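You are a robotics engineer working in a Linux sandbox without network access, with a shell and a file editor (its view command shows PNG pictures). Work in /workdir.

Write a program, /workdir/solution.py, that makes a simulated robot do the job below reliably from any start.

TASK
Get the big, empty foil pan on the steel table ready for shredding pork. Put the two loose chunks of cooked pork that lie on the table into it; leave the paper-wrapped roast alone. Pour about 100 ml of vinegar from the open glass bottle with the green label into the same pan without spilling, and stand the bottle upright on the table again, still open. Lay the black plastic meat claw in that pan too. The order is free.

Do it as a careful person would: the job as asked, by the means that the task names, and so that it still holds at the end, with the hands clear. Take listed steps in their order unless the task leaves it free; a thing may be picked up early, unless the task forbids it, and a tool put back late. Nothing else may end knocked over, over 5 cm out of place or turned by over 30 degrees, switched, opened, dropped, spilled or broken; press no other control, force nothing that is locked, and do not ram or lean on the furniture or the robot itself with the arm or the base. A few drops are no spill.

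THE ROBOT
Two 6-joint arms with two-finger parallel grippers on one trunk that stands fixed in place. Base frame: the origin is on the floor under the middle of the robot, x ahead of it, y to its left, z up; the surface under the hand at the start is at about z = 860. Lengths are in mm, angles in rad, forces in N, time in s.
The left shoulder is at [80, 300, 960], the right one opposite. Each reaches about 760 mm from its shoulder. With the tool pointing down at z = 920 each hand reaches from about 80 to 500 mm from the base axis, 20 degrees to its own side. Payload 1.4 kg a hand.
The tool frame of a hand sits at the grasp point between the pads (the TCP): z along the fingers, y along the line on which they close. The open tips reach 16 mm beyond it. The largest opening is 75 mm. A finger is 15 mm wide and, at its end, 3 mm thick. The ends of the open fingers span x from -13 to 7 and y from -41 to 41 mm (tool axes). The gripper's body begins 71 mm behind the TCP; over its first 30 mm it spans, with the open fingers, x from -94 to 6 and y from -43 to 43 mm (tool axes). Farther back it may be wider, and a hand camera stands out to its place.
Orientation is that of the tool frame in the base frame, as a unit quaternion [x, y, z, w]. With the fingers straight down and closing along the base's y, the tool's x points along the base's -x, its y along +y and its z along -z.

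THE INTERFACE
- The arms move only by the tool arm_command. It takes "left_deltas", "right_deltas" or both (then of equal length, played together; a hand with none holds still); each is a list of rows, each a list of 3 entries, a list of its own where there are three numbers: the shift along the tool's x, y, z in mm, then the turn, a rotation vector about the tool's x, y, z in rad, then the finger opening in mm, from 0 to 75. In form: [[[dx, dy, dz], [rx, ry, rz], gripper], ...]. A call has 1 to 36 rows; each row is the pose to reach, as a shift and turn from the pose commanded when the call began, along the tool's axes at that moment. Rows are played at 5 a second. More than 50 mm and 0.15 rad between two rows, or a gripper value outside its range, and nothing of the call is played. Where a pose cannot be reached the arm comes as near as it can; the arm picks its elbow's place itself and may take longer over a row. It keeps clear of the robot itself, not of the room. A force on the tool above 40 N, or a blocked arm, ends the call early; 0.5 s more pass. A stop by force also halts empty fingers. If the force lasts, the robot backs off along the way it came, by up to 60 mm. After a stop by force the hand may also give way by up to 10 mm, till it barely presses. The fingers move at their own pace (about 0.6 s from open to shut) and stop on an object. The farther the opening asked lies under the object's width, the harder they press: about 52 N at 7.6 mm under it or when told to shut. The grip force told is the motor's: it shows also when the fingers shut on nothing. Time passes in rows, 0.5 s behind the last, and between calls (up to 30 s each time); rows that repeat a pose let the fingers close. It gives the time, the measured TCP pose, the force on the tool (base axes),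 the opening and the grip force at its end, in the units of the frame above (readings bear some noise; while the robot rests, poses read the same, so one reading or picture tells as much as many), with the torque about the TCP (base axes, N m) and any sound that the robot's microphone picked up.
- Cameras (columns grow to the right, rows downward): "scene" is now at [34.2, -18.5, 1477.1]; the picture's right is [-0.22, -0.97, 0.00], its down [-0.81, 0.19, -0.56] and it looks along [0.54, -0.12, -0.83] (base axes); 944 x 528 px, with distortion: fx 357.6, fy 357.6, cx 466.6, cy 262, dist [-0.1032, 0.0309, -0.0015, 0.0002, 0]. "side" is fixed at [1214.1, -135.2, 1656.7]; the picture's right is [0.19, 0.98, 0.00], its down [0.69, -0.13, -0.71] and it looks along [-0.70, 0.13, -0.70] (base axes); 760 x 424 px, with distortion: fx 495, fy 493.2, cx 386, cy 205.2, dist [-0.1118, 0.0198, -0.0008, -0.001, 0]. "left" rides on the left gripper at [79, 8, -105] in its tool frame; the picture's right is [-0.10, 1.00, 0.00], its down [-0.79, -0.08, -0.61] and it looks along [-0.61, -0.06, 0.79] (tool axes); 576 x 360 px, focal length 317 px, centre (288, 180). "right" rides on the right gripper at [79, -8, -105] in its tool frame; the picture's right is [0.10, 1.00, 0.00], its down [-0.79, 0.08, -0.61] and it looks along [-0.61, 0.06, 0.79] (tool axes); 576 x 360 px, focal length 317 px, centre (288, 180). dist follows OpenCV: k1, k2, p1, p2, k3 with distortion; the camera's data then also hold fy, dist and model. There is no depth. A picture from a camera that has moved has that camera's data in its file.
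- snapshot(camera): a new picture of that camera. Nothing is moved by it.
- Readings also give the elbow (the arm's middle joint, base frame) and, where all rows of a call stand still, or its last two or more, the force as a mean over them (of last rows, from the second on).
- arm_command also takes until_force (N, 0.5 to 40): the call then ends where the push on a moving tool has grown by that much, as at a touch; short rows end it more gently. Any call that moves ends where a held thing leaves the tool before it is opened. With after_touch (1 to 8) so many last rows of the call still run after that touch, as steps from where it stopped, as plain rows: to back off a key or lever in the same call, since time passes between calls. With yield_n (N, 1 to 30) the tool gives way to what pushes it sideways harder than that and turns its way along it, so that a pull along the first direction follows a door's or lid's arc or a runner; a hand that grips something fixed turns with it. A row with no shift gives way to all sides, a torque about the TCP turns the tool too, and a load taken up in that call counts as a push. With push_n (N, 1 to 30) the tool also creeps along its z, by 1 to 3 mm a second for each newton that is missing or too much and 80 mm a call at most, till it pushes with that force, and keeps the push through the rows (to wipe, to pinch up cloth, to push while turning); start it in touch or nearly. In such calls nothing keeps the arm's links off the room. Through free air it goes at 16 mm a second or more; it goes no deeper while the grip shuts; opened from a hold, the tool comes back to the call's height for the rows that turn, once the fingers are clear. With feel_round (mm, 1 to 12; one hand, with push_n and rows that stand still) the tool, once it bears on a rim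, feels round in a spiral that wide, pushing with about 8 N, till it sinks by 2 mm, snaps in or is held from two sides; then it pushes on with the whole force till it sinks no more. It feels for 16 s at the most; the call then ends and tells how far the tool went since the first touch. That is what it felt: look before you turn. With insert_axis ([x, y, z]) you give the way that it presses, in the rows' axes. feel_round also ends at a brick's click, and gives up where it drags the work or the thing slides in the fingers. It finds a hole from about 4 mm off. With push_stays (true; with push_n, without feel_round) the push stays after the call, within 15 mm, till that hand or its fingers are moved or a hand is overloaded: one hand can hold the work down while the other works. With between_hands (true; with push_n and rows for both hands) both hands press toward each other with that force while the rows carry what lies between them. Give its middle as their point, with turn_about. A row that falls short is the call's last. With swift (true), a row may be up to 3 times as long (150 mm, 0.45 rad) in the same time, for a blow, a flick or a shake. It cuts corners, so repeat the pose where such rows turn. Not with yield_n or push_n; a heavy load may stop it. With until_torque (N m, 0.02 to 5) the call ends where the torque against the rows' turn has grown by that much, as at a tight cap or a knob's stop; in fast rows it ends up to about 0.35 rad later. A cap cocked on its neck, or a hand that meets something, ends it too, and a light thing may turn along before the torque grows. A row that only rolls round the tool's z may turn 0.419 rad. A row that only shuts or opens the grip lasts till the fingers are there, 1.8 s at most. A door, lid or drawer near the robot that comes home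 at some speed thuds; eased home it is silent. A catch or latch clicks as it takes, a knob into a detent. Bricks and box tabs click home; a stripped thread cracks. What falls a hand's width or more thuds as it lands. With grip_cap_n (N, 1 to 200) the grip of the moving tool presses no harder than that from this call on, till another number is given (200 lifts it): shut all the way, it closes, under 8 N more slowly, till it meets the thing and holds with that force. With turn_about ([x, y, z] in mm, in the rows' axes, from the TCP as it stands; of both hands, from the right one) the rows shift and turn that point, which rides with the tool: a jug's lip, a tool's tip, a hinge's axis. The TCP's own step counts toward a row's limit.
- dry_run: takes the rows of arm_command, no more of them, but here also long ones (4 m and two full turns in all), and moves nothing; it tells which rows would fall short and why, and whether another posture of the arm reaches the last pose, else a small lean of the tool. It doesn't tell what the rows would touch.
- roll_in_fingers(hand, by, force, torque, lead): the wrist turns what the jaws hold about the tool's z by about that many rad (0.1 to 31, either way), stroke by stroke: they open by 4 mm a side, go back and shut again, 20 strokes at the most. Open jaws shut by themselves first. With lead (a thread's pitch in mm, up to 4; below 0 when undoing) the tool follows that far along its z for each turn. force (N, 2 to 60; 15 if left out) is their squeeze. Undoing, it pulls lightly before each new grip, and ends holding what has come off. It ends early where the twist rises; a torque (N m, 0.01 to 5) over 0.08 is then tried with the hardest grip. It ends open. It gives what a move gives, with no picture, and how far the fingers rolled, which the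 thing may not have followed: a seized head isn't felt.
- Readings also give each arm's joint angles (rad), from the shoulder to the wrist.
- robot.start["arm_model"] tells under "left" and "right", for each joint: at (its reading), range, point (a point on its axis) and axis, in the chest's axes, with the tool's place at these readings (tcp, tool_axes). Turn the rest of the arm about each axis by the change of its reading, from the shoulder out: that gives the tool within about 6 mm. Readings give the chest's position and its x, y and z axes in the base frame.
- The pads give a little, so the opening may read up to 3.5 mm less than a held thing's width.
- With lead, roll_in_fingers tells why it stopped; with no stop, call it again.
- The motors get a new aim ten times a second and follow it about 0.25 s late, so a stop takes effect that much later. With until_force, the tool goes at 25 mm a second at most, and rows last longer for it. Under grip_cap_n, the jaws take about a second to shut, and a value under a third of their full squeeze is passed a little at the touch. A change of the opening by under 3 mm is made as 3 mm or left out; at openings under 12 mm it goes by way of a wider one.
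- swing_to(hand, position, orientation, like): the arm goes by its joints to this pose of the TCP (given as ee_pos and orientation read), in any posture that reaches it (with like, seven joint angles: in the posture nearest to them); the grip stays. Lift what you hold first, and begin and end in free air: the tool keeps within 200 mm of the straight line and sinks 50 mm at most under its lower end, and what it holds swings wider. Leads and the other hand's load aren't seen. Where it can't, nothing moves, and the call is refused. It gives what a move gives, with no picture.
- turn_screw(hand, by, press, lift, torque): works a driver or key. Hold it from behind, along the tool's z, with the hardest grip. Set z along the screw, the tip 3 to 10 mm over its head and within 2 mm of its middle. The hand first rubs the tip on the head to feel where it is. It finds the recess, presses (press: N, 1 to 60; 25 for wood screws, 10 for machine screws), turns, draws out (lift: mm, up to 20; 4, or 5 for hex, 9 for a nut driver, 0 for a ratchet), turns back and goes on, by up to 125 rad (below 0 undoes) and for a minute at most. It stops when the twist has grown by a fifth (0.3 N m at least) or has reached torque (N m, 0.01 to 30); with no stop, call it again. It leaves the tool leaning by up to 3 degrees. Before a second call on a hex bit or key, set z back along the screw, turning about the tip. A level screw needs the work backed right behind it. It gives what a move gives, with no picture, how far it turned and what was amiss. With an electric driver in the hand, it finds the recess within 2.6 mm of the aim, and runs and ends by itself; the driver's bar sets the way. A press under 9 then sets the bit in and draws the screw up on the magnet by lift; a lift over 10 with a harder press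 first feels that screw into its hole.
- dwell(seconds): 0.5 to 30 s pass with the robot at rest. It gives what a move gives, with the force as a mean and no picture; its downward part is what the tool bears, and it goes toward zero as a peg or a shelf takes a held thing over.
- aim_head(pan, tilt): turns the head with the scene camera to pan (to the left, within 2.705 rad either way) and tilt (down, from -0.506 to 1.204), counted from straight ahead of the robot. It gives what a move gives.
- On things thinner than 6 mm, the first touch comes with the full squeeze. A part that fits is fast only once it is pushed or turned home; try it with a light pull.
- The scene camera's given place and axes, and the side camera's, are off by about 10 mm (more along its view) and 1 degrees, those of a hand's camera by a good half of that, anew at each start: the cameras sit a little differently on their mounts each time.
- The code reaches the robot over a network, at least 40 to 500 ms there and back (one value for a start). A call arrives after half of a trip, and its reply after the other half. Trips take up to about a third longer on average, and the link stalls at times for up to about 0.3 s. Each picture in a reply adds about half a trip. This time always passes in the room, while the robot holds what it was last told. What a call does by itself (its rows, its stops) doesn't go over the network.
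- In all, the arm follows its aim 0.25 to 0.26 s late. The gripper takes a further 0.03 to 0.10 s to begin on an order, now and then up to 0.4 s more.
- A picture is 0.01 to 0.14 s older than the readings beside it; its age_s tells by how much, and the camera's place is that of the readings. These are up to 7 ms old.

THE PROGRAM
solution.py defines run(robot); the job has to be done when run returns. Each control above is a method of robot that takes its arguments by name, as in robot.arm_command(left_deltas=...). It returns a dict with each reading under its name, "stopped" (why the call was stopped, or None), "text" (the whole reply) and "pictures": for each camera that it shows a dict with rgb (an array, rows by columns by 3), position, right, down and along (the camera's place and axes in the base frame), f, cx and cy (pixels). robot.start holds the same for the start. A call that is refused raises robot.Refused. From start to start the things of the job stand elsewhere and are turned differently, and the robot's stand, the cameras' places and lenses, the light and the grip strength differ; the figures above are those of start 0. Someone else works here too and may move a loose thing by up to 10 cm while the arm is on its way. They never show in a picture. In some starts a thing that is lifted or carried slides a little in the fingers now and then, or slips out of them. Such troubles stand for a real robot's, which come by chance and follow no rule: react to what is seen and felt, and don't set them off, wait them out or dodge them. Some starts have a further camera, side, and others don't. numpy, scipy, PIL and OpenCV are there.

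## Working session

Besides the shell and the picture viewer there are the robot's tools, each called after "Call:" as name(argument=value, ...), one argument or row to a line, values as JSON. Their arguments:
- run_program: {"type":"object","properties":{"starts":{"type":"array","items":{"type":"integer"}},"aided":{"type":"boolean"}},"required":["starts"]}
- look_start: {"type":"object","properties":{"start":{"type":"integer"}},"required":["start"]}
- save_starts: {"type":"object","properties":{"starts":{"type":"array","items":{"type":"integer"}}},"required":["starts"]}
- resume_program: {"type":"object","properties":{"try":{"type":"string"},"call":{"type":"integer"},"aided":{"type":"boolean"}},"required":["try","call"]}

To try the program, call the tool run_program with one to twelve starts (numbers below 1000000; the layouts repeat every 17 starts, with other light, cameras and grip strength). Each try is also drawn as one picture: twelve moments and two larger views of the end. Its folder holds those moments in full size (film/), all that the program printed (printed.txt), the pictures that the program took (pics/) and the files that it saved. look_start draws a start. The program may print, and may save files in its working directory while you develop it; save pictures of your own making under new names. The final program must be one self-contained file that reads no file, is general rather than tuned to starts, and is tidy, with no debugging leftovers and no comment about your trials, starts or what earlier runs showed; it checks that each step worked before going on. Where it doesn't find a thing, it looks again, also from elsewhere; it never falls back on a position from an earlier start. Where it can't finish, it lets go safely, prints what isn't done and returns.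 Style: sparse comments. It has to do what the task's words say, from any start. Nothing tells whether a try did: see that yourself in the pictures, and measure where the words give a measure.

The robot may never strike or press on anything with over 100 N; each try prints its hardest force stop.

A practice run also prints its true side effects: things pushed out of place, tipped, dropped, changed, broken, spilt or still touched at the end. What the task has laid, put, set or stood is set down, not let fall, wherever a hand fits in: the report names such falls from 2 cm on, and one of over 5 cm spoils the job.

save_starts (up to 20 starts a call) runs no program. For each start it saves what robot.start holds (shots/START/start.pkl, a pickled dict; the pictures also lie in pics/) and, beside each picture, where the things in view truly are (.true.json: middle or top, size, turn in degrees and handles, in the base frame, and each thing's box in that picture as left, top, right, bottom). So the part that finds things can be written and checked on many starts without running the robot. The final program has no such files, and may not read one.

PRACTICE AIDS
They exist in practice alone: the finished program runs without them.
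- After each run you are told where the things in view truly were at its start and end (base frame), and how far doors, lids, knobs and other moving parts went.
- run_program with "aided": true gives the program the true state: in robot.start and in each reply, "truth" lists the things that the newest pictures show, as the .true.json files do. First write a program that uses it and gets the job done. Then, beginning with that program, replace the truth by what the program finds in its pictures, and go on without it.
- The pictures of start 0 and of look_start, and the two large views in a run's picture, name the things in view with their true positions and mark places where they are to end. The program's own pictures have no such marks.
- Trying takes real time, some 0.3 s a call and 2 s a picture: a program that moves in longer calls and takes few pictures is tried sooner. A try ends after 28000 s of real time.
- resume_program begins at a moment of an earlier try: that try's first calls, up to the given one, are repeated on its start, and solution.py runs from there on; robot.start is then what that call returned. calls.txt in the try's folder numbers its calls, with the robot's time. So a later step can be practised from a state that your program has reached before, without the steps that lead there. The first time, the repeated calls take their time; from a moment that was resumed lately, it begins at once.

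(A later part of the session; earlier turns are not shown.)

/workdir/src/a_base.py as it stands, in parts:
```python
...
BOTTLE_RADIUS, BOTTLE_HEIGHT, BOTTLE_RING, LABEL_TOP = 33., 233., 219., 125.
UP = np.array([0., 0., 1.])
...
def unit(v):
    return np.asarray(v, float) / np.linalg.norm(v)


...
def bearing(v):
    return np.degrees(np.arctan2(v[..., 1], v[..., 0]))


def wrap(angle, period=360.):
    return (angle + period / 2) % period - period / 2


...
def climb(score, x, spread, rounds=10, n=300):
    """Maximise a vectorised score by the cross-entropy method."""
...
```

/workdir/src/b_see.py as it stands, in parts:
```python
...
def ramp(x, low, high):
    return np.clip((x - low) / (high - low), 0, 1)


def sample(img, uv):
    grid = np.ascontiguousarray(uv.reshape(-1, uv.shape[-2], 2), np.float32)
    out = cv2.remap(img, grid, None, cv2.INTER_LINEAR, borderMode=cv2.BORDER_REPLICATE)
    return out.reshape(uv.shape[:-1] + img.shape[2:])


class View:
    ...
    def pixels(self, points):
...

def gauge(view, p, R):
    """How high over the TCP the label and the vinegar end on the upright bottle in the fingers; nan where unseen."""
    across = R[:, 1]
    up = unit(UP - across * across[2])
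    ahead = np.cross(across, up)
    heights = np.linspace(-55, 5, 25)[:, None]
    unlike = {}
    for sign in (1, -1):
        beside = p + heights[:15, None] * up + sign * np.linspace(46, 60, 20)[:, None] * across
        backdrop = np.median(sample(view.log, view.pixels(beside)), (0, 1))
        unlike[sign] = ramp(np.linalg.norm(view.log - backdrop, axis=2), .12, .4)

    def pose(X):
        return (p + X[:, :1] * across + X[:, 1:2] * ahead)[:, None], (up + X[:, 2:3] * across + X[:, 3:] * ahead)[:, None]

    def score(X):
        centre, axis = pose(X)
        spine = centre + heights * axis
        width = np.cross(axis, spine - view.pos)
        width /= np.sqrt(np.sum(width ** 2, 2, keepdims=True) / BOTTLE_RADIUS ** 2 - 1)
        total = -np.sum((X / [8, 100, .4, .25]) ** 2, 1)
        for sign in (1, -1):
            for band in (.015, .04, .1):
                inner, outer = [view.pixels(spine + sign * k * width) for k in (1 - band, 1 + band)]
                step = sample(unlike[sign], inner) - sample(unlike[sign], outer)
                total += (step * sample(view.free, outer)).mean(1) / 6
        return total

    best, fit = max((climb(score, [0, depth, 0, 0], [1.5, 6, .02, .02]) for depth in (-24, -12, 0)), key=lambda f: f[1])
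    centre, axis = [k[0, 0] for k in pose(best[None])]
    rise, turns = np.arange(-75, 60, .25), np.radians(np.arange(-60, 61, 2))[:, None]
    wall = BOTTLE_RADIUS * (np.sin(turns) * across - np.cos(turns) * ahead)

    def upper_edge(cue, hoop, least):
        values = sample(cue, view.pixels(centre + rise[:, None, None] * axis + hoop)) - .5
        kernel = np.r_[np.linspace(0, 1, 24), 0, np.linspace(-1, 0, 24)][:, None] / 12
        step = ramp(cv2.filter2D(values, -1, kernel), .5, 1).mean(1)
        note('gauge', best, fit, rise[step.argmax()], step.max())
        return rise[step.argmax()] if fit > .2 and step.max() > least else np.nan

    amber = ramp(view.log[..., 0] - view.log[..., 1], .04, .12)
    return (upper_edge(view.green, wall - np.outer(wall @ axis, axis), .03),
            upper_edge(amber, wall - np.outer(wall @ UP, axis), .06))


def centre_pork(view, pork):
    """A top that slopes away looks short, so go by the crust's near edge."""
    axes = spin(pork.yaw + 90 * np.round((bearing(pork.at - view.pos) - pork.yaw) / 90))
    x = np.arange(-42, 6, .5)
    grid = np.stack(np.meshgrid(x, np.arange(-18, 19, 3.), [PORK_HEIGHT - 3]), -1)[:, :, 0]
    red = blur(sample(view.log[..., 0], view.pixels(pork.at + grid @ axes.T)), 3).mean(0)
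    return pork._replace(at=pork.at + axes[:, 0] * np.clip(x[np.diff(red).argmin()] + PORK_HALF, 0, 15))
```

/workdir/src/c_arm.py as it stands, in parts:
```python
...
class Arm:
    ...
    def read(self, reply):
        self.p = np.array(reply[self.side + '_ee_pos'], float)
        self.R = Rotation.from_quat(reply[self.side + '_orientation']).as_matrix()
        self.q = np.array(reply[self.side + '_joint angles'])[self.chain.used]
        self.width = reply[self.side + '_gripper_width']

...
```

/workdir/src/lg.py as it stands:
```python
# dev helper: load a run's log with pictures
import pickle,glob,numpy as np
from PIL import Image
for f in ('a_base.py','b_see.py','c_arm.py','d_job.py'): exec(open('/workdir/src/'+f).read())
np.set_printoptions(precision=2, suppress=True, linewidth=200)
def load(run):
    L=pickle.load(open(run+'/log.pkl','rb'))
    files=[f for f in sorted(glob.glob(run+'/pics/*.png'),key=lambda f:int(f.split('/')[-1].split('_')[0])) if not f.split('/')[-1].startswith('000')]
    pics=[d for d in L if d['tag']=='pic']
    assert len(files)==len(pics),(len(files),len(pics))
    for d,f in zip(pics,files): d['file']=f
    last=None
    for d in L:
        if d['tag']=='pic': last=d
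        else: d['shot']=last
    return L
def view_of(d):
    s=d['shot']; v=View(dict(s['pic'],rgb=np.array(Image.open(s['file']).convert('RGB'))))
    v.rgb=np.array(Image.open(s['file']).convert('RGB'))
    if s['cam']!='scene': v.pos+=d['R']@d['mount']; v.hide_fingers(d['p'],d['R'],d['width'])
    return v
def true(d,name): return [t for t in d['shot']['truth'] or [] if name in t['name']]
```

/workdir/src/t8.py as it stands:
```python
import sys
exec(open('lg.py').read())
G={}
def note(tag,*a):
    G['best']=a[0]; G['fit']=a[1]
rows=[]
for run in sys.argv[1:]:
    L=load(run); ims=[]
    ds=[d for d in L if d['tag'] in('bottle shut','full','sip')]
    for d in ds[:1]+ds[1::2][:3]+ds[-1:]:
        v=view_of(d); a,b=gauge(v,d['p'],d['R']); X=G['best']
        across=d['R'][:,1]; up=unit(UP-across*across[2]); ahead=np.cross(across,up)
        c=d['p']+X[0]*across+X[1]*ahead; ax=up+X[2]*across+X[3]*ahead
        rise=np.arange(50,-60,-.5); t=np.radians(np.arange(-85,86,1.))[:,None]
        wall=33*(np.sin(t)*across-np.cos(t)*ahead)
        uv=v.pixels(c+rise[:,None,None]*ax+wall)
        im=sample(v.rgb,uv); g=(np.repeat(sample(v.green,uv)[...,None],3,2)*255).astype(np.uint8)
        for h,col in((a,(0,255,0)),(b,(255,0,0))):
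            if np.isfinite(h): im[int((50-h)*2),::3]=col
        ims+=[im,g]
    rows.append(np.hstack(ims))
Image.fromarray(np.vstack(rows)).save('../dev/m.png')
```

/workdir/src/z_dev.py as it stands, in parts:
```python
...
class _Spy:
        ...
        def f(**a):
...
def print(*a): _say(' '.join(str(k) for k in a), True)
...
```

View /workdir/dev/m.png

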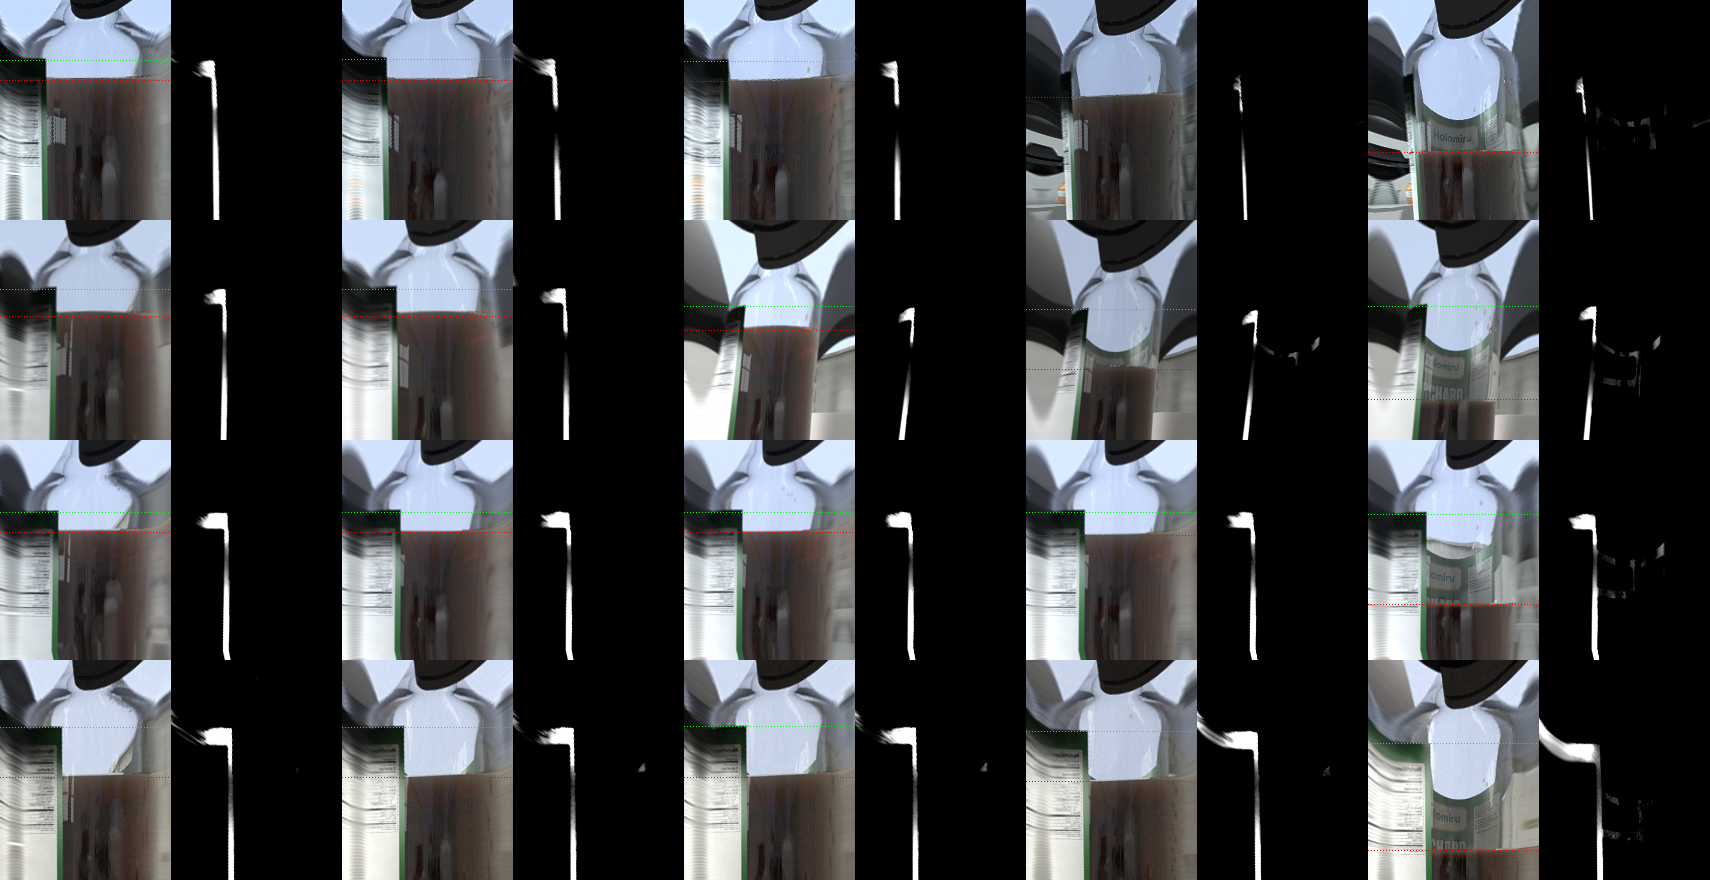

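```bash
cd /workdir/src && cat > t9.py <<'E'
import sys
exec(open('lg.py').read())
G={}
def note(tag,*a):
    G['best']=a[0]; G['fit']=a[1]
for run in sys.argv[1:]:
    L=load(run); print(run)
    for d in [d for d in L if d['tag'] in('bottle shut','full','sip','above stand')]:
        v=view_of(d); a,b=gauge(v,d['p'],d['R']); X=G['best']
        across=d['R'][:,1]; up=unit(UP-across*across[2]); ahead=np.cross(across,up)
        t=true(d,'condiment')
        s=''
        if t: t=t[0]; c=np.array(t['centre'])-d['p']; s='true across %.1f ahead %.1f up %.1f tilt %s yaw %.1f'%(c@across,c@ahead,c@up,t['tilt'],wrap(t.get('yaw',0)-bearing(ahead)))
        print('%-12s'%d['tag'],X*[1,1,57,57],'fit %.2f label %.1f level %.1f diff %.1f w %.1f'%(G['fit'],a,b,a-b,d['width']),s)
E
python t9.py ../runs/010_start12 ../runs/010_start7 ../runs/010_start2 ../runs/010_start3 ../runs/009_start0
```

```text
../runs/010_start12
bottle shut  [-0.23  4.56  0.36 -0.15] fit 0.55 label 19.8 level 10.0 diff 9.8 w 65.2 true across 3.3 ahead -0.0 up 5.3 tilt 0 yaw 63.9
full         [ 0.31  4.59  0.76 -0.21] fit 0.36 label 20.2 level 9.8 diff 10.5 w 65.2 true across 4.8 ahead -4.1 up 0.9 tilt 1 yaw 64.0
sip          [-0.    3.17  0.38  0.2 ] fit 0.36 label nan level 9.0 diff nan w 64.8 true across 5.1 ahead -4.3 up -0.4 tilt 1 yaw 66.1
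sip          [-0.14  2.7   0.13  0.03] fit 0.36 label 19.2 level 9.2 diff 10.0 w 64.8 true across 4.8 ahead -4.9 up -0.2 tilt 2 yaw 66.1
sip          [0.5  2.34 0.64 0.2 ] fit 0.35 label nan level 9.2 diff nan w 64.4 true across 5.0 ahead -5.5 up -0.2 tilt 1 yaw 69.2
sip          [-0.22 -4.98  0.8   0.37] fit 0.37 label nan level 1.2 diff nan w 63.6 true across 4.8 ahead -7.1 up -0.1 tilt 1 yaw 71.4
sip          [ 0.53 -0.68  0.83  0.09] fit 0.36 label nan level -10.5 diff nan w 63.6 true across 4.7 ahead -7.6 up -0.6 tilt 1 yaw 71.4
sip          [-0.02 -6.88  1.84  0.69] fit 0.31 label nan level -26.0 diff nan w 63.6 true across 5.3 ahead -7.8 up -0.4 tilt 1 yaw 72.4
above stand  [-0.06  0.82 -0.85 -0.32] fit 0.53 label nan level -23.5 diff nan w 63.6 true across 2.2 ahead -2.4 up 2.4 tilt 1 yaw 71.7
../runs/010_start7
bottle shut  [-1.01 -0.33  0.32  0.09] fit 0.45 label 15.5 level 2.0 diff 13.5 w 65.1 true across -10.8 ahead -15.0 up 23.9 tilt 0 yaw 53.5
full         [-0.69 -0.19  0.91  0.29] fit 0.38 label 15.5 level 1.8 diff 13.8 w 65.1 true across -15.4 ahead -11.1 up 22.1 tilt 1 yaw 52.9
sip          [ 0.57 -4.4   0.13  0.76] fit 0.37 label 12.8 level -0.5 diff 13.2 w 65.1 true across -15.7 ahead -10.0 up 21.0 tilt 2 yaw 52.9
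sip          [  0.91 -13.38  -3.87   0.68] fit 0.37 label 6.8 level -5.2 diff 12.0 w 65.1 true across -15.5 ahead -10.1 up 21.7 tilt 2 yaw 53.6
sip          [ 0.82 -5.21  0.31  0.4 ] fit 0.37 label 12.5 level -5.0 diff 17.5 w 65.1 true across -15.7 ahead -10.5 up 21.9 tilt 2 yaw 52.9
sip          [  0.85 -15.19  -3.79   0.59] fit 0.37 label 5.5 level -24.8 diff 30.2 w 65.1 true across -15.6 ahead -10.4 up 21.3 tilt 2 yaw 52.7
sip          [  1.92 -13.33  -3.21   1.21] fit 0.34 label 6.5 level -35.2 diff 41.8 w 65.0 true across -15.6 ahead -10.3 up 21.7 tilt 1 yaw 52.8
sip          [  1.73 -12.66  -3.04   1.34] fit 0.36 label 7.0 level -39.8 diff 46.8 w 65.0 true across -15.0 ahead -9.9 up 21.8 tilt 1 yaw 52.7
above stand  [-0.18 -0.69  0.71 -0.05] fit 0.42 label 15.5 level -41.0 diff 56.5 w 65.0 true across -11.7 ahead -14.2 up 23.3 tilt 0 yaw 53.6
../runs/010_start2
bottle shut  [-0.65 -2.03  0.05 -0.61] fit 0.54 label 14.0 level 4.0 diff 10.0 w 64.3 true across 4.8 ahead -0.6 up -2.3 tilt 0 yaw 52.7
full         [-0.89 -2.1   0.14 -0.19] fit 0.66 label 14.0 level 3.8 diff 10.2 w 64.3 true across 9.9 ahead -6.0 up -8.1 tilt 2 yaw 52.8
sip          [-0.63 -2.04  0.03 -0.22] fit 0.72 label 13.5 level 3.5 diff 10.0 w 64.3 true across 10.3 ahead -6.1 up -9.5 tilt 2 yaw 52.6
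sip          [-0.73 -2.4   0.14  0.  ] fit 0.70 label 13.8 level 3.8 diff 10.0 w 64.3 true across 10.3 ahead -6.0 up -9.1 tilt 2 yaw 52.7
sip          [-0.67 -2.31  0.04  0.07] fit 0.70 label 13.8 level 3.5 diff 10.2 w 64.3 true across 10.1 ahead -6.4 up -8.8 tilt 3 yaw 52.7
sip          [-0.66 -2.15  0.09 -0.02] fit 0.72 label 14.0 level 2.2 diff 11.8 w 64.3 true across 10.2 ahead -6.2 up -9.1 tilt 2 yaw 52.7
sip          [-0.23 -3.76  0.26 -0.81] fit 0.67 label 13.5 level -16.0 diff 29.5 w 64.3 true across 10.2 ahead -6.2 up -9.6 tilt 2 yaw 52.8
sip          [-0.4  -3.21 -0.04 -0.17] fit 0.61 label 13.0 level -25.8 diff 38.8 w 64.3 true across 10.1 ahead -6.2 up -8.9 tilt 2 yaw 52.9
sip          [-0.32 -3.92  0.24 -0.87] fit 0.58 label 13.0 level -32.0 diff 45.0 w 64.1 true across 10.5 ahead -6.6 up -8.6 tilt 2 yaw 52.9
above stand  [-0.73 -1.78  0.12 -0.2 ] fit 0.50 label 14.2 level -31.5 diff 45.8 w 64.1 true across 3.5 ahead -0.5 up -4.0 tilt 0 yaw 52.5
../runs/010_start3
bottle shut  [-0.14  3.21  0.34  0.03] fit 0.49 label 15.5 level 9.2 diff 6.2 w 64.8 true across -0.8 ahead -4.3 up 8.3 tilt 0 yaw 52.1
full         [ 0.03  2.91  0.67 -0.14] fit 0.37 label 15.2 level 8.5 diff 6.8 w 64.8 true across -0.0 ahead -2.2 up 2.9 tilt 2 yaw 52.0
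sip          [-0.13  2.84  0.62  0.07] fit 0.37 label 15.5 level 8.8 diff 6.8 w 64.8 true across -0.0 ahead -2.8 up 2.2 tilt 3 yaw 52.0
sip          [-0.13  2.79  0.61 -0.15] fit 0.37 label 15.2 level 8.2 diff 7.0 w 64.8 true across -0.0 ahead -2.1 up 1.9 tilt 3 yaw 52.0
sip          [-0.09  2.53  0.53  0.08] fit 0.37 label 14.5 level 7.8 diff 6.8 w 64.8 true across 0.3 ahead -2.3 up 1.8 tilt 2 yaw 51.7
sip          [0.37 4.75 0.88 0.21] fit 0.37 label 16.8 level -4.0 diff 20.8 w 64.8 true across -0.2 ahead -2.4 up 2.3 tilt 2 yaw 51.9
sip          [0.29 5.02 0.41 0.22] fit 0.36 label 17.8 level -15.8 diff 33.5 w 64.4 true across -0.6 ahead -2.7 up 2.0 tilt 1 yaw 51.9
sip          [ 0.08  5.39 -0.07  0.14] fit 0.32 label 18.0 level -22.0 diff 40.0 w 64.4 true across -0.2 ahead -2.7 up 2.4 tilt 2 yaw 51.8
above stand  [-0.33  3.18  0.19  0.31] fit 0.57 label 15.0 level -23.0 diff 38.0 w 64.4 true across -2.3 ahead -2.1 up 5.4 tilt 1 yaw 52.0
../runs/009_start0
bottle shut  [-0.32 -5.51 -0.75 -0.43] fit 0.58 label 16.5 level -8.5 diff 25.0 w 63.2 true across 0.1 ahead -5.2 up 4.6 tilt 0 yaw 51.5
full         [-0.67 -5.78 -0.27 -0.1 ] fit 0.72 label 16.5 level -8.5 diff 25.0 w 63.2 true across 0.2 ahead -5.2 up 2.4 tilt 2 yaw 51.7
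sip          [-0.74 -5.7  -0.24 -0.04] fit 0.72 label 16.5 level -8.5 diff 25.0 w 63.2 true across -0.1 ahead -4.8 up 2.0 tilt 2 yaw 50.7
sip          [-0.56 -5.98 -0.23 -0.31] fit 0.73 label 16.8 level -8.5 diff 25.2 w 63.2 true across -0.9 ahead -5.1 up 2.2 tilt 2 yaw 50.9
sip          [-0.49 -7.43  0.44  0.03] fit 0.71 label 14.5 level -11.0 diff 25.5 w 62.9 true across 0.8 ahead -9.8 up -0.4 tilt 2 yaw 50.7
sip          [-0.66 -7.81  0.24 -0.5 ] fit 0.71 label 14.5 level -10.8 diff 25.2 w 62.9 true across -0.4 ahead -8.4 up -0.1 tilt 2 yaw 50.9
sip          [-0.6  -8.67  0.35 -0.55] fit 0.72 label 14.0 level -11.0 diff 25.0 w 62.9 true across -0.3 ahead -9.4 up -0.3 tilt 2 yaw 50.7
sip          [-0.75 -7.95  0.36 -0.28] fit 0.71 label 14.5 level -10.8 diff 25.2 w 62.9 true across 0.2 ahead -9.2 up -0.5 tilt 2 yaw 50.7
sip          [ -0.64 -10.02  -0.9   -1.23] fit 0.71 label 12.8 level -13.8 diff 26.5 w 62.6 true across -0.3 ahead -11.9 up -2.4 tilt 2 yaw 50.8
sip          [ -1.34 -10.29  -0.85  -0.19] fit 0.57 label 11.8 level -32.5 diff 44.2 w 62.2 true across -0.9 ahead -13.1 up -4.9 tilt 3 yaw 51.1
sip          [ -1.13 -15.73  -0.83   0.41] fit 0.48 label 8.5 level -45.0 diff 53.5 w 61.5 true across -1.0 ahead -18.2 up -7.8 tilt 1 yaw 51.1
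above stand  [  0.1  -17.05  -0.13  -0.07] fit 0.48 label 7.5 level -45.5 diff 53.0 w 61.5 true across -1.7 ahead -17.5 up -7.9 tilt 1 yaw 50.7
```

```bash
cd /workdir/src && cat > t10.py <<'E'
import sys
exec(open('lg.py').read())
rows=[]
for run in sys.argv[1:]:
    L=load(run); ims=[]
    ds=[d for d in L if d['tag'] in('bottle shut','full','sip')]
    for d in ds[:2]+ds[-1:]:
        v=view_of(d)
        across=d['R'][:,1]; up=unit(UP-across*across[2]); ahead=np.cross(across,up)
        h=np.linspace(15,-58,150)[:,None,None]; spine=d['p']+h*up
        w=np.cross(up,spine-v.pos); w/=np.sqrt(np.sum(w**2,2,keepdims=True)/33**2-1)
        k=np.linspace(-1.4,1.4,280)[:,None]
        uv=v.pixels(spine+k*w)
        g=sample(v.grey,uv); 
        im=sample(v.rgb,uv); im[:5,[40,240]]=255,0,0
        e=np.linalg.norm(sample(v.log,v.pixels(spine+(k+.015)*w))-sample(v.log,v.pixels(spine+(k-.015)*w)),axis=2)
        ims+=[im,np.repeat((np.tanh(e/.15)*255).astype(np.uint8)[...,None],3,2)]
    rows.append(np.hstack(ims))
Image.fromarray(np.vstack(rows)).save('../dev/m.png')
E
python t10.py ../runs/010_start12 ../runs/010_start7 ../runs/010_start2 ../runs/010_start3 ../runs/009_start0
```

```text
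(no output)
```

View /workdir/dev/m.png

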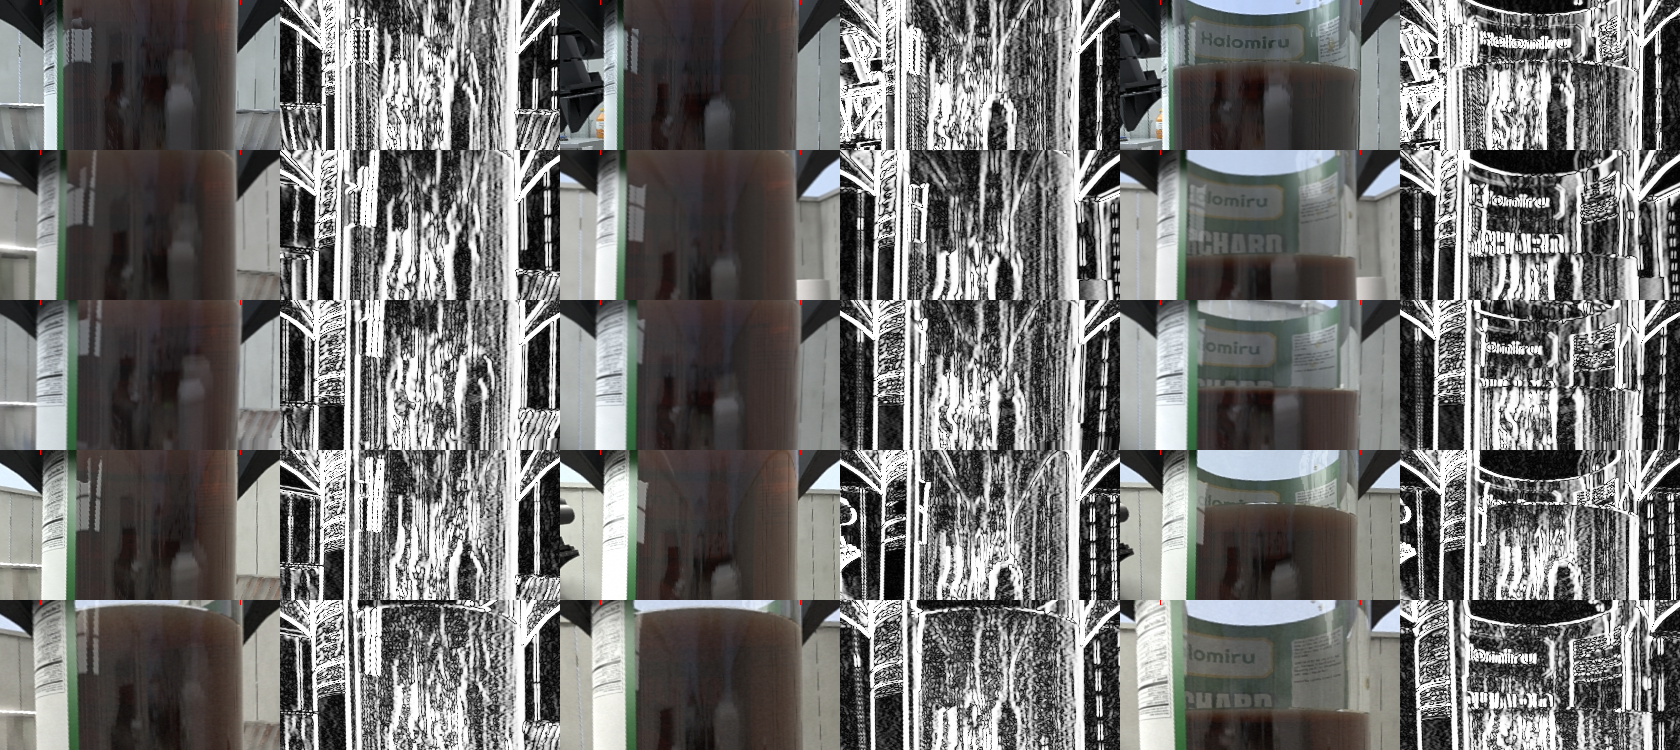

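```bash
cd /workdir/src && python - <<'E'
s=open('b_see.py').read()
a=s.index('\n\ndef gauge'); b=s.index('def centre_pork')
new='''
def gauge(view, p, R):
    """How high over the TCP the label and the vinegar end on the upright bottle in the fingers; nan where unseen."""
    across = R[:, 1]
    up = unit(UP - across * across[2])
    ahead = np.cross(across, up)
    heights = np.linspace(-57, -5, 30)[:, None]

    def pose(X):
        return (p + X[:, :1] * across + X[:, 1:2] * ahead)[:, None], (up + X[:, 2:3] * across + X[:, 3:] * ahead)[:, None]

    def score(X):
        centre, axis = pose(X)
        spine = centre + heights * axis
        width = np.cross(axis, spine - view.pos)
        width /= np.sqrt(np.sum(width ** 2, 2, keepdims=True) / BOTTLE_RADIUS ** 2 - 1)
        total = -np.sum((X / [4, 100, .15, .2]) ** 2, 1)
        for sign in (1, -1):
            step = 0
            for band in (.008, .02, .04):
                inner, outer = [view.pixels(spine + sign * k * width) for k in (1 - band, 1 + band)]
                step += np.tanh((sample(view.grey, inner) - sample(view.grey, outer)) / .2) * sample(view.free, outer)
            total += np.abs(step.mean(1)) / 6
        return total

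    best, fit = max((climb(score, [0, depth, 0, 0], [1, 4, .015, .02]) for depth in range(-24, 9, 8)), key=lambda f: f[1])
    centre, axis = [k[0, 0] for k in pose(best[None])]
    rise, turns = np.arange(-75, 60, .25), np.radians(np.arange(-66, 67, 2))[:, None]
    wall = BOTTLE_RADIUS * (np.sin(turns) * across - np.cos(turns) * ahead)

    def upper_edge(cue, hoop, least):
        values = sample(cue, view.pixels(centre + rise[:, None, None] * axis + hoop)) - .5
        kernel = np.r_[np.linspace(0, 1, 24), 0, np.linspace(-1, 0, 24)][:, None] / 12
        step = ramp(cv2.filter2D(values, -1, kernel), .5, 1).mean(1)
        note('gauge', best, fit, rise[step.argmax()], step.max())
        return rise[step.argmax()] if fit > .2 and step.max() > least else np.nan

    amber = ramp(view.log[..., 0] - view.log[..., 1], .04, .12)
    return (upper_edge(view.green, wall - np.outer(wall @ axis, axis), .03),
            upper_edge(amber, wall - np.outer(wall @ UP, axis), .06))


'''
open('b_see.py','w').write(s[:a]+new+s[b:])
E
python t9.py ../runs/010_start12 ../runs/010_start7 ../runs/010_start2 ../runs/010_start3 ../runs/009_start0 | cut -c1-135; python t8.py ../runs/010_start12 ../runs/010_start7 ../runs/010_start2 ../runs/009_start0
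```

```text
../runs/010_start12
bottle shut  [ 0.57 17.53  0.18  0.94] fit 0.75 label nan level 18.0 diff nan w 65.2 true across 3.3 ahead -0.0 up 5.3 tilt 0 yaw 63.9
full         [-0.25  3.43 -0.03 -0.45] fit 0.78 label 18.8 level 9.0 diff 9.8 w 65.2 true across 4.8 ahead -4.1 up 0.9 tilt 1 yaw 64.0
sip          [ 0.84 10.85 -0.6  -0.03] fit 0.77 label nan level 13.8 diff nan w 64.8 true across 5.1 ahead -4.3 up -0.4 tilt 1 yaw 66.1
sip          [ 0.88 10.46 -0.51  0.12] fit 0.77 label 29.2 level 14.0 diff 15.2 w 64.8 true across 4.8 ahead -4.9 up -0.2 tilt 2 yaw 66
sip          [ 0.    1.58 -0.25 -0.45] fit 0.75 label nan level 8.8 diff nan w 64.4 true across 5.0 ahead -5.5 up -0.2 tilt 1 yaw 69.2
sip          [ 0.4  -0.51 -0.15 -0.58] fit 0.76 label nan level 4.0 diff nan w 63.6 true across 4.8 ahead -7.1 up -0.1 tilt 1 yaw 71.4
sip          [ 0.69  5.04 -0.78  0.01] fit 0.77 label nan level -8.0 diff nan w 63.6 true across 4.7 ahead -7.6 up -0.6 tilt 1 yaw 71.4
sip          [ 1.08  4.2  -0.19 -0.55] fit 0.75 label nan level -23.0 diff nan w 63.6 true across 5.3 ahead -7.8 up -0.4 tilt 1 yaw 72.
above stand  [-0.19  9.67 -0.06  0.26] fit 0.75 label nan level -21.2 diff nan w 63.6 true across 2.2 ahead -2.4 up 2.4 tilt 1 yaw 71.7
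../runs/010_start7
bottle shut  [ 0.61 16.3  -0.17  0.47] fit 0.78 label 33.0 level 10.0 diff 23.0 w 65.1 true across -10.8 ahead -15.0 up 23.9 tilt 0 yaw
full         [ 0.49 15.86 -0.35  0.57] fit 0.75 label 31.8 level 10.0 diff 21.8 w 65.1 true across -15.4 ahead -11.1 up 22.1 tilt 1 yaw
sip          [ 0.62 16.09 -0.47  0.77] fit 0.71 label 31.5 level 10.0 diff 21.5 w 65.1 true across -15.7 ahead -10.0 up 21.0 tilt 2 yaw
sip          [ 0.38 16.77 -0.32  0.74] fit 0.71 label 32.8 level 10.5 diff 22.2 w 65.1 true across -15.5 ahead -10.1 up 21.7 tilt 2 yaw
sip          [ 0.5  15.84 -0.58  0.78] fit 0.73 label 31.8 level 4.8 diff 27.0 w 65.1 true across -15.7 ahead -10.5 up 21.9 tilt 2 yaw 
sip          [ 0.37 15.82 -0.58  0.53] fit 0.72 label 31.5 level -16.2 diff 47.8 w 65.1 true across -15.6 ahead -10.4 up 21.3 tilt 2 ya
sip          [-0.02 29.5   0.19  0.35] fit 0.59 label nan level -30.2 diff nan w 65.0 true across -15.6 ahead -10.3 up 21.7 tilt 1 yaw 
sip          [-0.02 29.47  0.24  0.16] fit 0.56 label nan level -38.8 diff nan w 65.0 true across -15.0 ahead -9.9 up 21.8 tilt 1 yaw 5
above stand  [-0.27 -0.65  0.72  0.05] fit 0.59 label 15.2 level -41.2 diff 56.5 w 65.0 true across -11.7 ahead -14.2 up 23.3 tilt 0 ya
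../runs/010_start2
bottle shut  [-0.33 -1.43  0.84 -0.35] fit 0.74 label 14.5 level 4.5 diff 10.0 w 64.3 true across 4.8 ahead -0.6 up -2.3 tilt 0 yaw 52.
full         [-0.52 -1.24  1.09 -0.39] fit 0.65 label 14.8 level 4.2 diff 10.5 w 64.3 true across 9.9 ahead -6.0 up -8.1 tilt 2 yaw 52.
sip          [-0.47 -1.39  0.52 -0.25] fit 0.68 label 14.0 level 4.0 diff 10.0 w 64.3 true across 10.3 ahead -6.1 up -9.5 tilt 2 yaw 52
sip          [-0.5  -0.68  1.4  -0.5 ] fit 0.63 label 15.0 level 4.8 diff 10.2 w 64.3 true across 10.3 ahead -6.0 up -9.1 tilt 2 yaw 52
sip          [-0.35 -1.04  1.11 -0.31] fit 0.65 label 14.8 level 4.2 diff 10.5 w 64.3 true across 10.1 ahead -6.4 up -8.8 tilt 3 yaw 52
sip          [-0.38 -1.84  0.51  0.17] fit 0.66 label 14.0 level 2.5 diff 11.5 w 64.3 true across 10.2 ahead -6.2 up -9.1 tilt 2 yaw 52
sip          [-0.47 -0.67  1.   -0.19] fit 0.63 label 15.2 level -15.0 diff 30.2 w 64.3 true across 10.2 ahead -6.2 up -9.6 tilt 2 yaw 
sip          [ 0.1  -3.37  0.69 -0.51] fit 0.55 label 13.2 level -25.8 diff 39.0 w 64.3 true across 10.1 ahead -6.2 up -8.9 tilt 2 yaw 
sip          [ 0.14 -3.67  0.9  -0.69] fit 0.52 label 13.2 level -32.0 diff 45.2 w 64.1 true across 10.5 ahead -6.6 up -8.6 tilt 2 yaw 
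above stand  [-0.27 -1.52  0.89 -0.37] fit 0.62 label 14.8 level -31.5 diff 46.2 w 64.1 true across 3.5 ahead -0.5 up -4.0 tilt 0 yaw 5
../runs/010_start3
bottle shut  [-0.21  2.86  0.8  -0.39] fit 0.77 label 15.2 level 8.8 diff 6.5 w 64.8 true across -0.8 ahead -4.3 up 8.3 tilt 0 yaw 52.1
full         [-0.01  2.73  0.37  0.25] fit 0.67 label 15.0 level 8.2 diff 6.8 w 64.8 true across -0.0 ahead -2.2 up 2.9 tilt 2 yaw 52.0
sip          [-0.1   2.21  0.58  0.24] fit 0.72 label 15.0 level 8.2 diff 6.8 w 64.8 true across -0.0 ahead -2.8 up 2.2 tilt 3 yaw 52.0
sip          [ 0.05  2.35  0.84 -0.09] fit 0.72 label 14.8 level 8.0 diff 6.8 w 64.8 true across -0.0 ahead -2.1 up 1.9 tilt 3 yaw 52.0
sip          [ 0.17  2.72  0.82 -0.11] fit 0.66 label 15.0 level 7.8 diff 7.2 w 64.8 true across 0.3 ahead -2.3 up 1.8 tilt 2 yaw 51.7
sip          [-0.04  2.73  0.52  0.06] fit 0.71 label 14.2 level -5.0 diff 19.2 w 64.8 true across -0.2 ahead -2.4 up 2.3 tilt 2 yaw 51
sip          [ 0.07  2.65  0.88 -0.35] fit 0.71 label 15.2 level -16.8 diff 32.0 w 64.4 true across -0.6 ahead -2.7 up 2.0 tilt 1 yaw 5
sip          [-0.01  2.25  0.5   0.23] fit 0.66 label 14.8 level -23.2 diff 38.0 w 64.4 true across -0.2 ahead -2.7 up 2.4 tilt 2 yaw 5
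above stand  [-0.33  3.06  0.62 -0.2 ] fit 0.73 label 15.0 level -23.0 diff 38.0 w 64.4 true across -2.3 ahead -2.1 up 5.4 tilt 1 yaw 5
../runs/009_start0
bottle shut  [-0.31 -4.72 -0.31 -0.69] fit 0.77 label 17.2 level -8.0 diff 25.2 w 63.2 true across 0.1 ahead -5.2 up 4.6 tilt 0 yaw 51.
full         [-0.34 -6.29 -0.04 -0.21] fit 0.71 label 16.2 level -8.8 diff 25.0 w 63.2 true across 0.2 ahead -5.2 up 2.4 tilt 2 yaw 51.
sip          [-0.36 -6.11  0.1  -0.19] fit 0.71 label 16.2 level -8.8 diff 25.0 w 63.2 true across -0.1 ahead -4.8 up 2.0 tilt 2 yaw 50
sip          [-0.23 -6.3   0.02 -0.33] fit 0.71 label 16.5 level -8.5 diff 25.0 w 63.2 true across -0.9 ahead -5.1 up 2.2 tilt 2 yaw 50
sip          [-0.44 -8.25  0.3  -0.48] fit 0.70 label 14.0 level -11.2 diff 25.2 w 62.9 true across 0.8 ahead -9.8 up -0.4 tilt 2 yaw 5
sip          [-0.46 -8.27  0.3  -0.74] fit 0.69 label 14.2 level -11.0 diff 25.2 w 62.9 true across -0.4 ahead -8.4 up -0.1 tilt 2 yaw 
sip          [-0.43 -8.72  0.39 -0.53] fit 0.70 label 14.0 level -11.0 diff 25.0 w 62.9 true across -0.3 ahead -9.4 up -0.3 tilt 2 yaw 
sip          [-0.49 -8.45  0.5  -0.56] fit 0.70 label 14.2 level -11.0 diff 25.2 w 62.9 true across 0.2 ahead -9.2 up -0.5 tilt 2 yaw 5
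sip          [ -0.4  -10.13  -0.62  -1.3 ] fit 0.66 label 12.8 level -13.8 diff 26.5 w 62.6 true across -0.3 ahead -11.9 up -2.4 tilt 2
sip          [-0.28 21.82 -0.71 -0.17] fit 0.59 label nan level -23.5 diff nan w 62.2 true across -0.9 ahead -13.1 up -4.9 tilt 3 yaw 5
sip          [-0.63 15.9  -0.06 -0.04] fit 0.64 label nan level -40.8 diff nan w 61.5 true across -1.0 ahead -18.2 up -7.8 tilt 1 yaw 5
above stand  [-0.58 17.13  0.26 -0.6 ] fit 0.71 label nan level -41.0 diff nan w 61.5 true across -1.7 ahead -17.5 up -7.9 tilt 1 yaw 5
```

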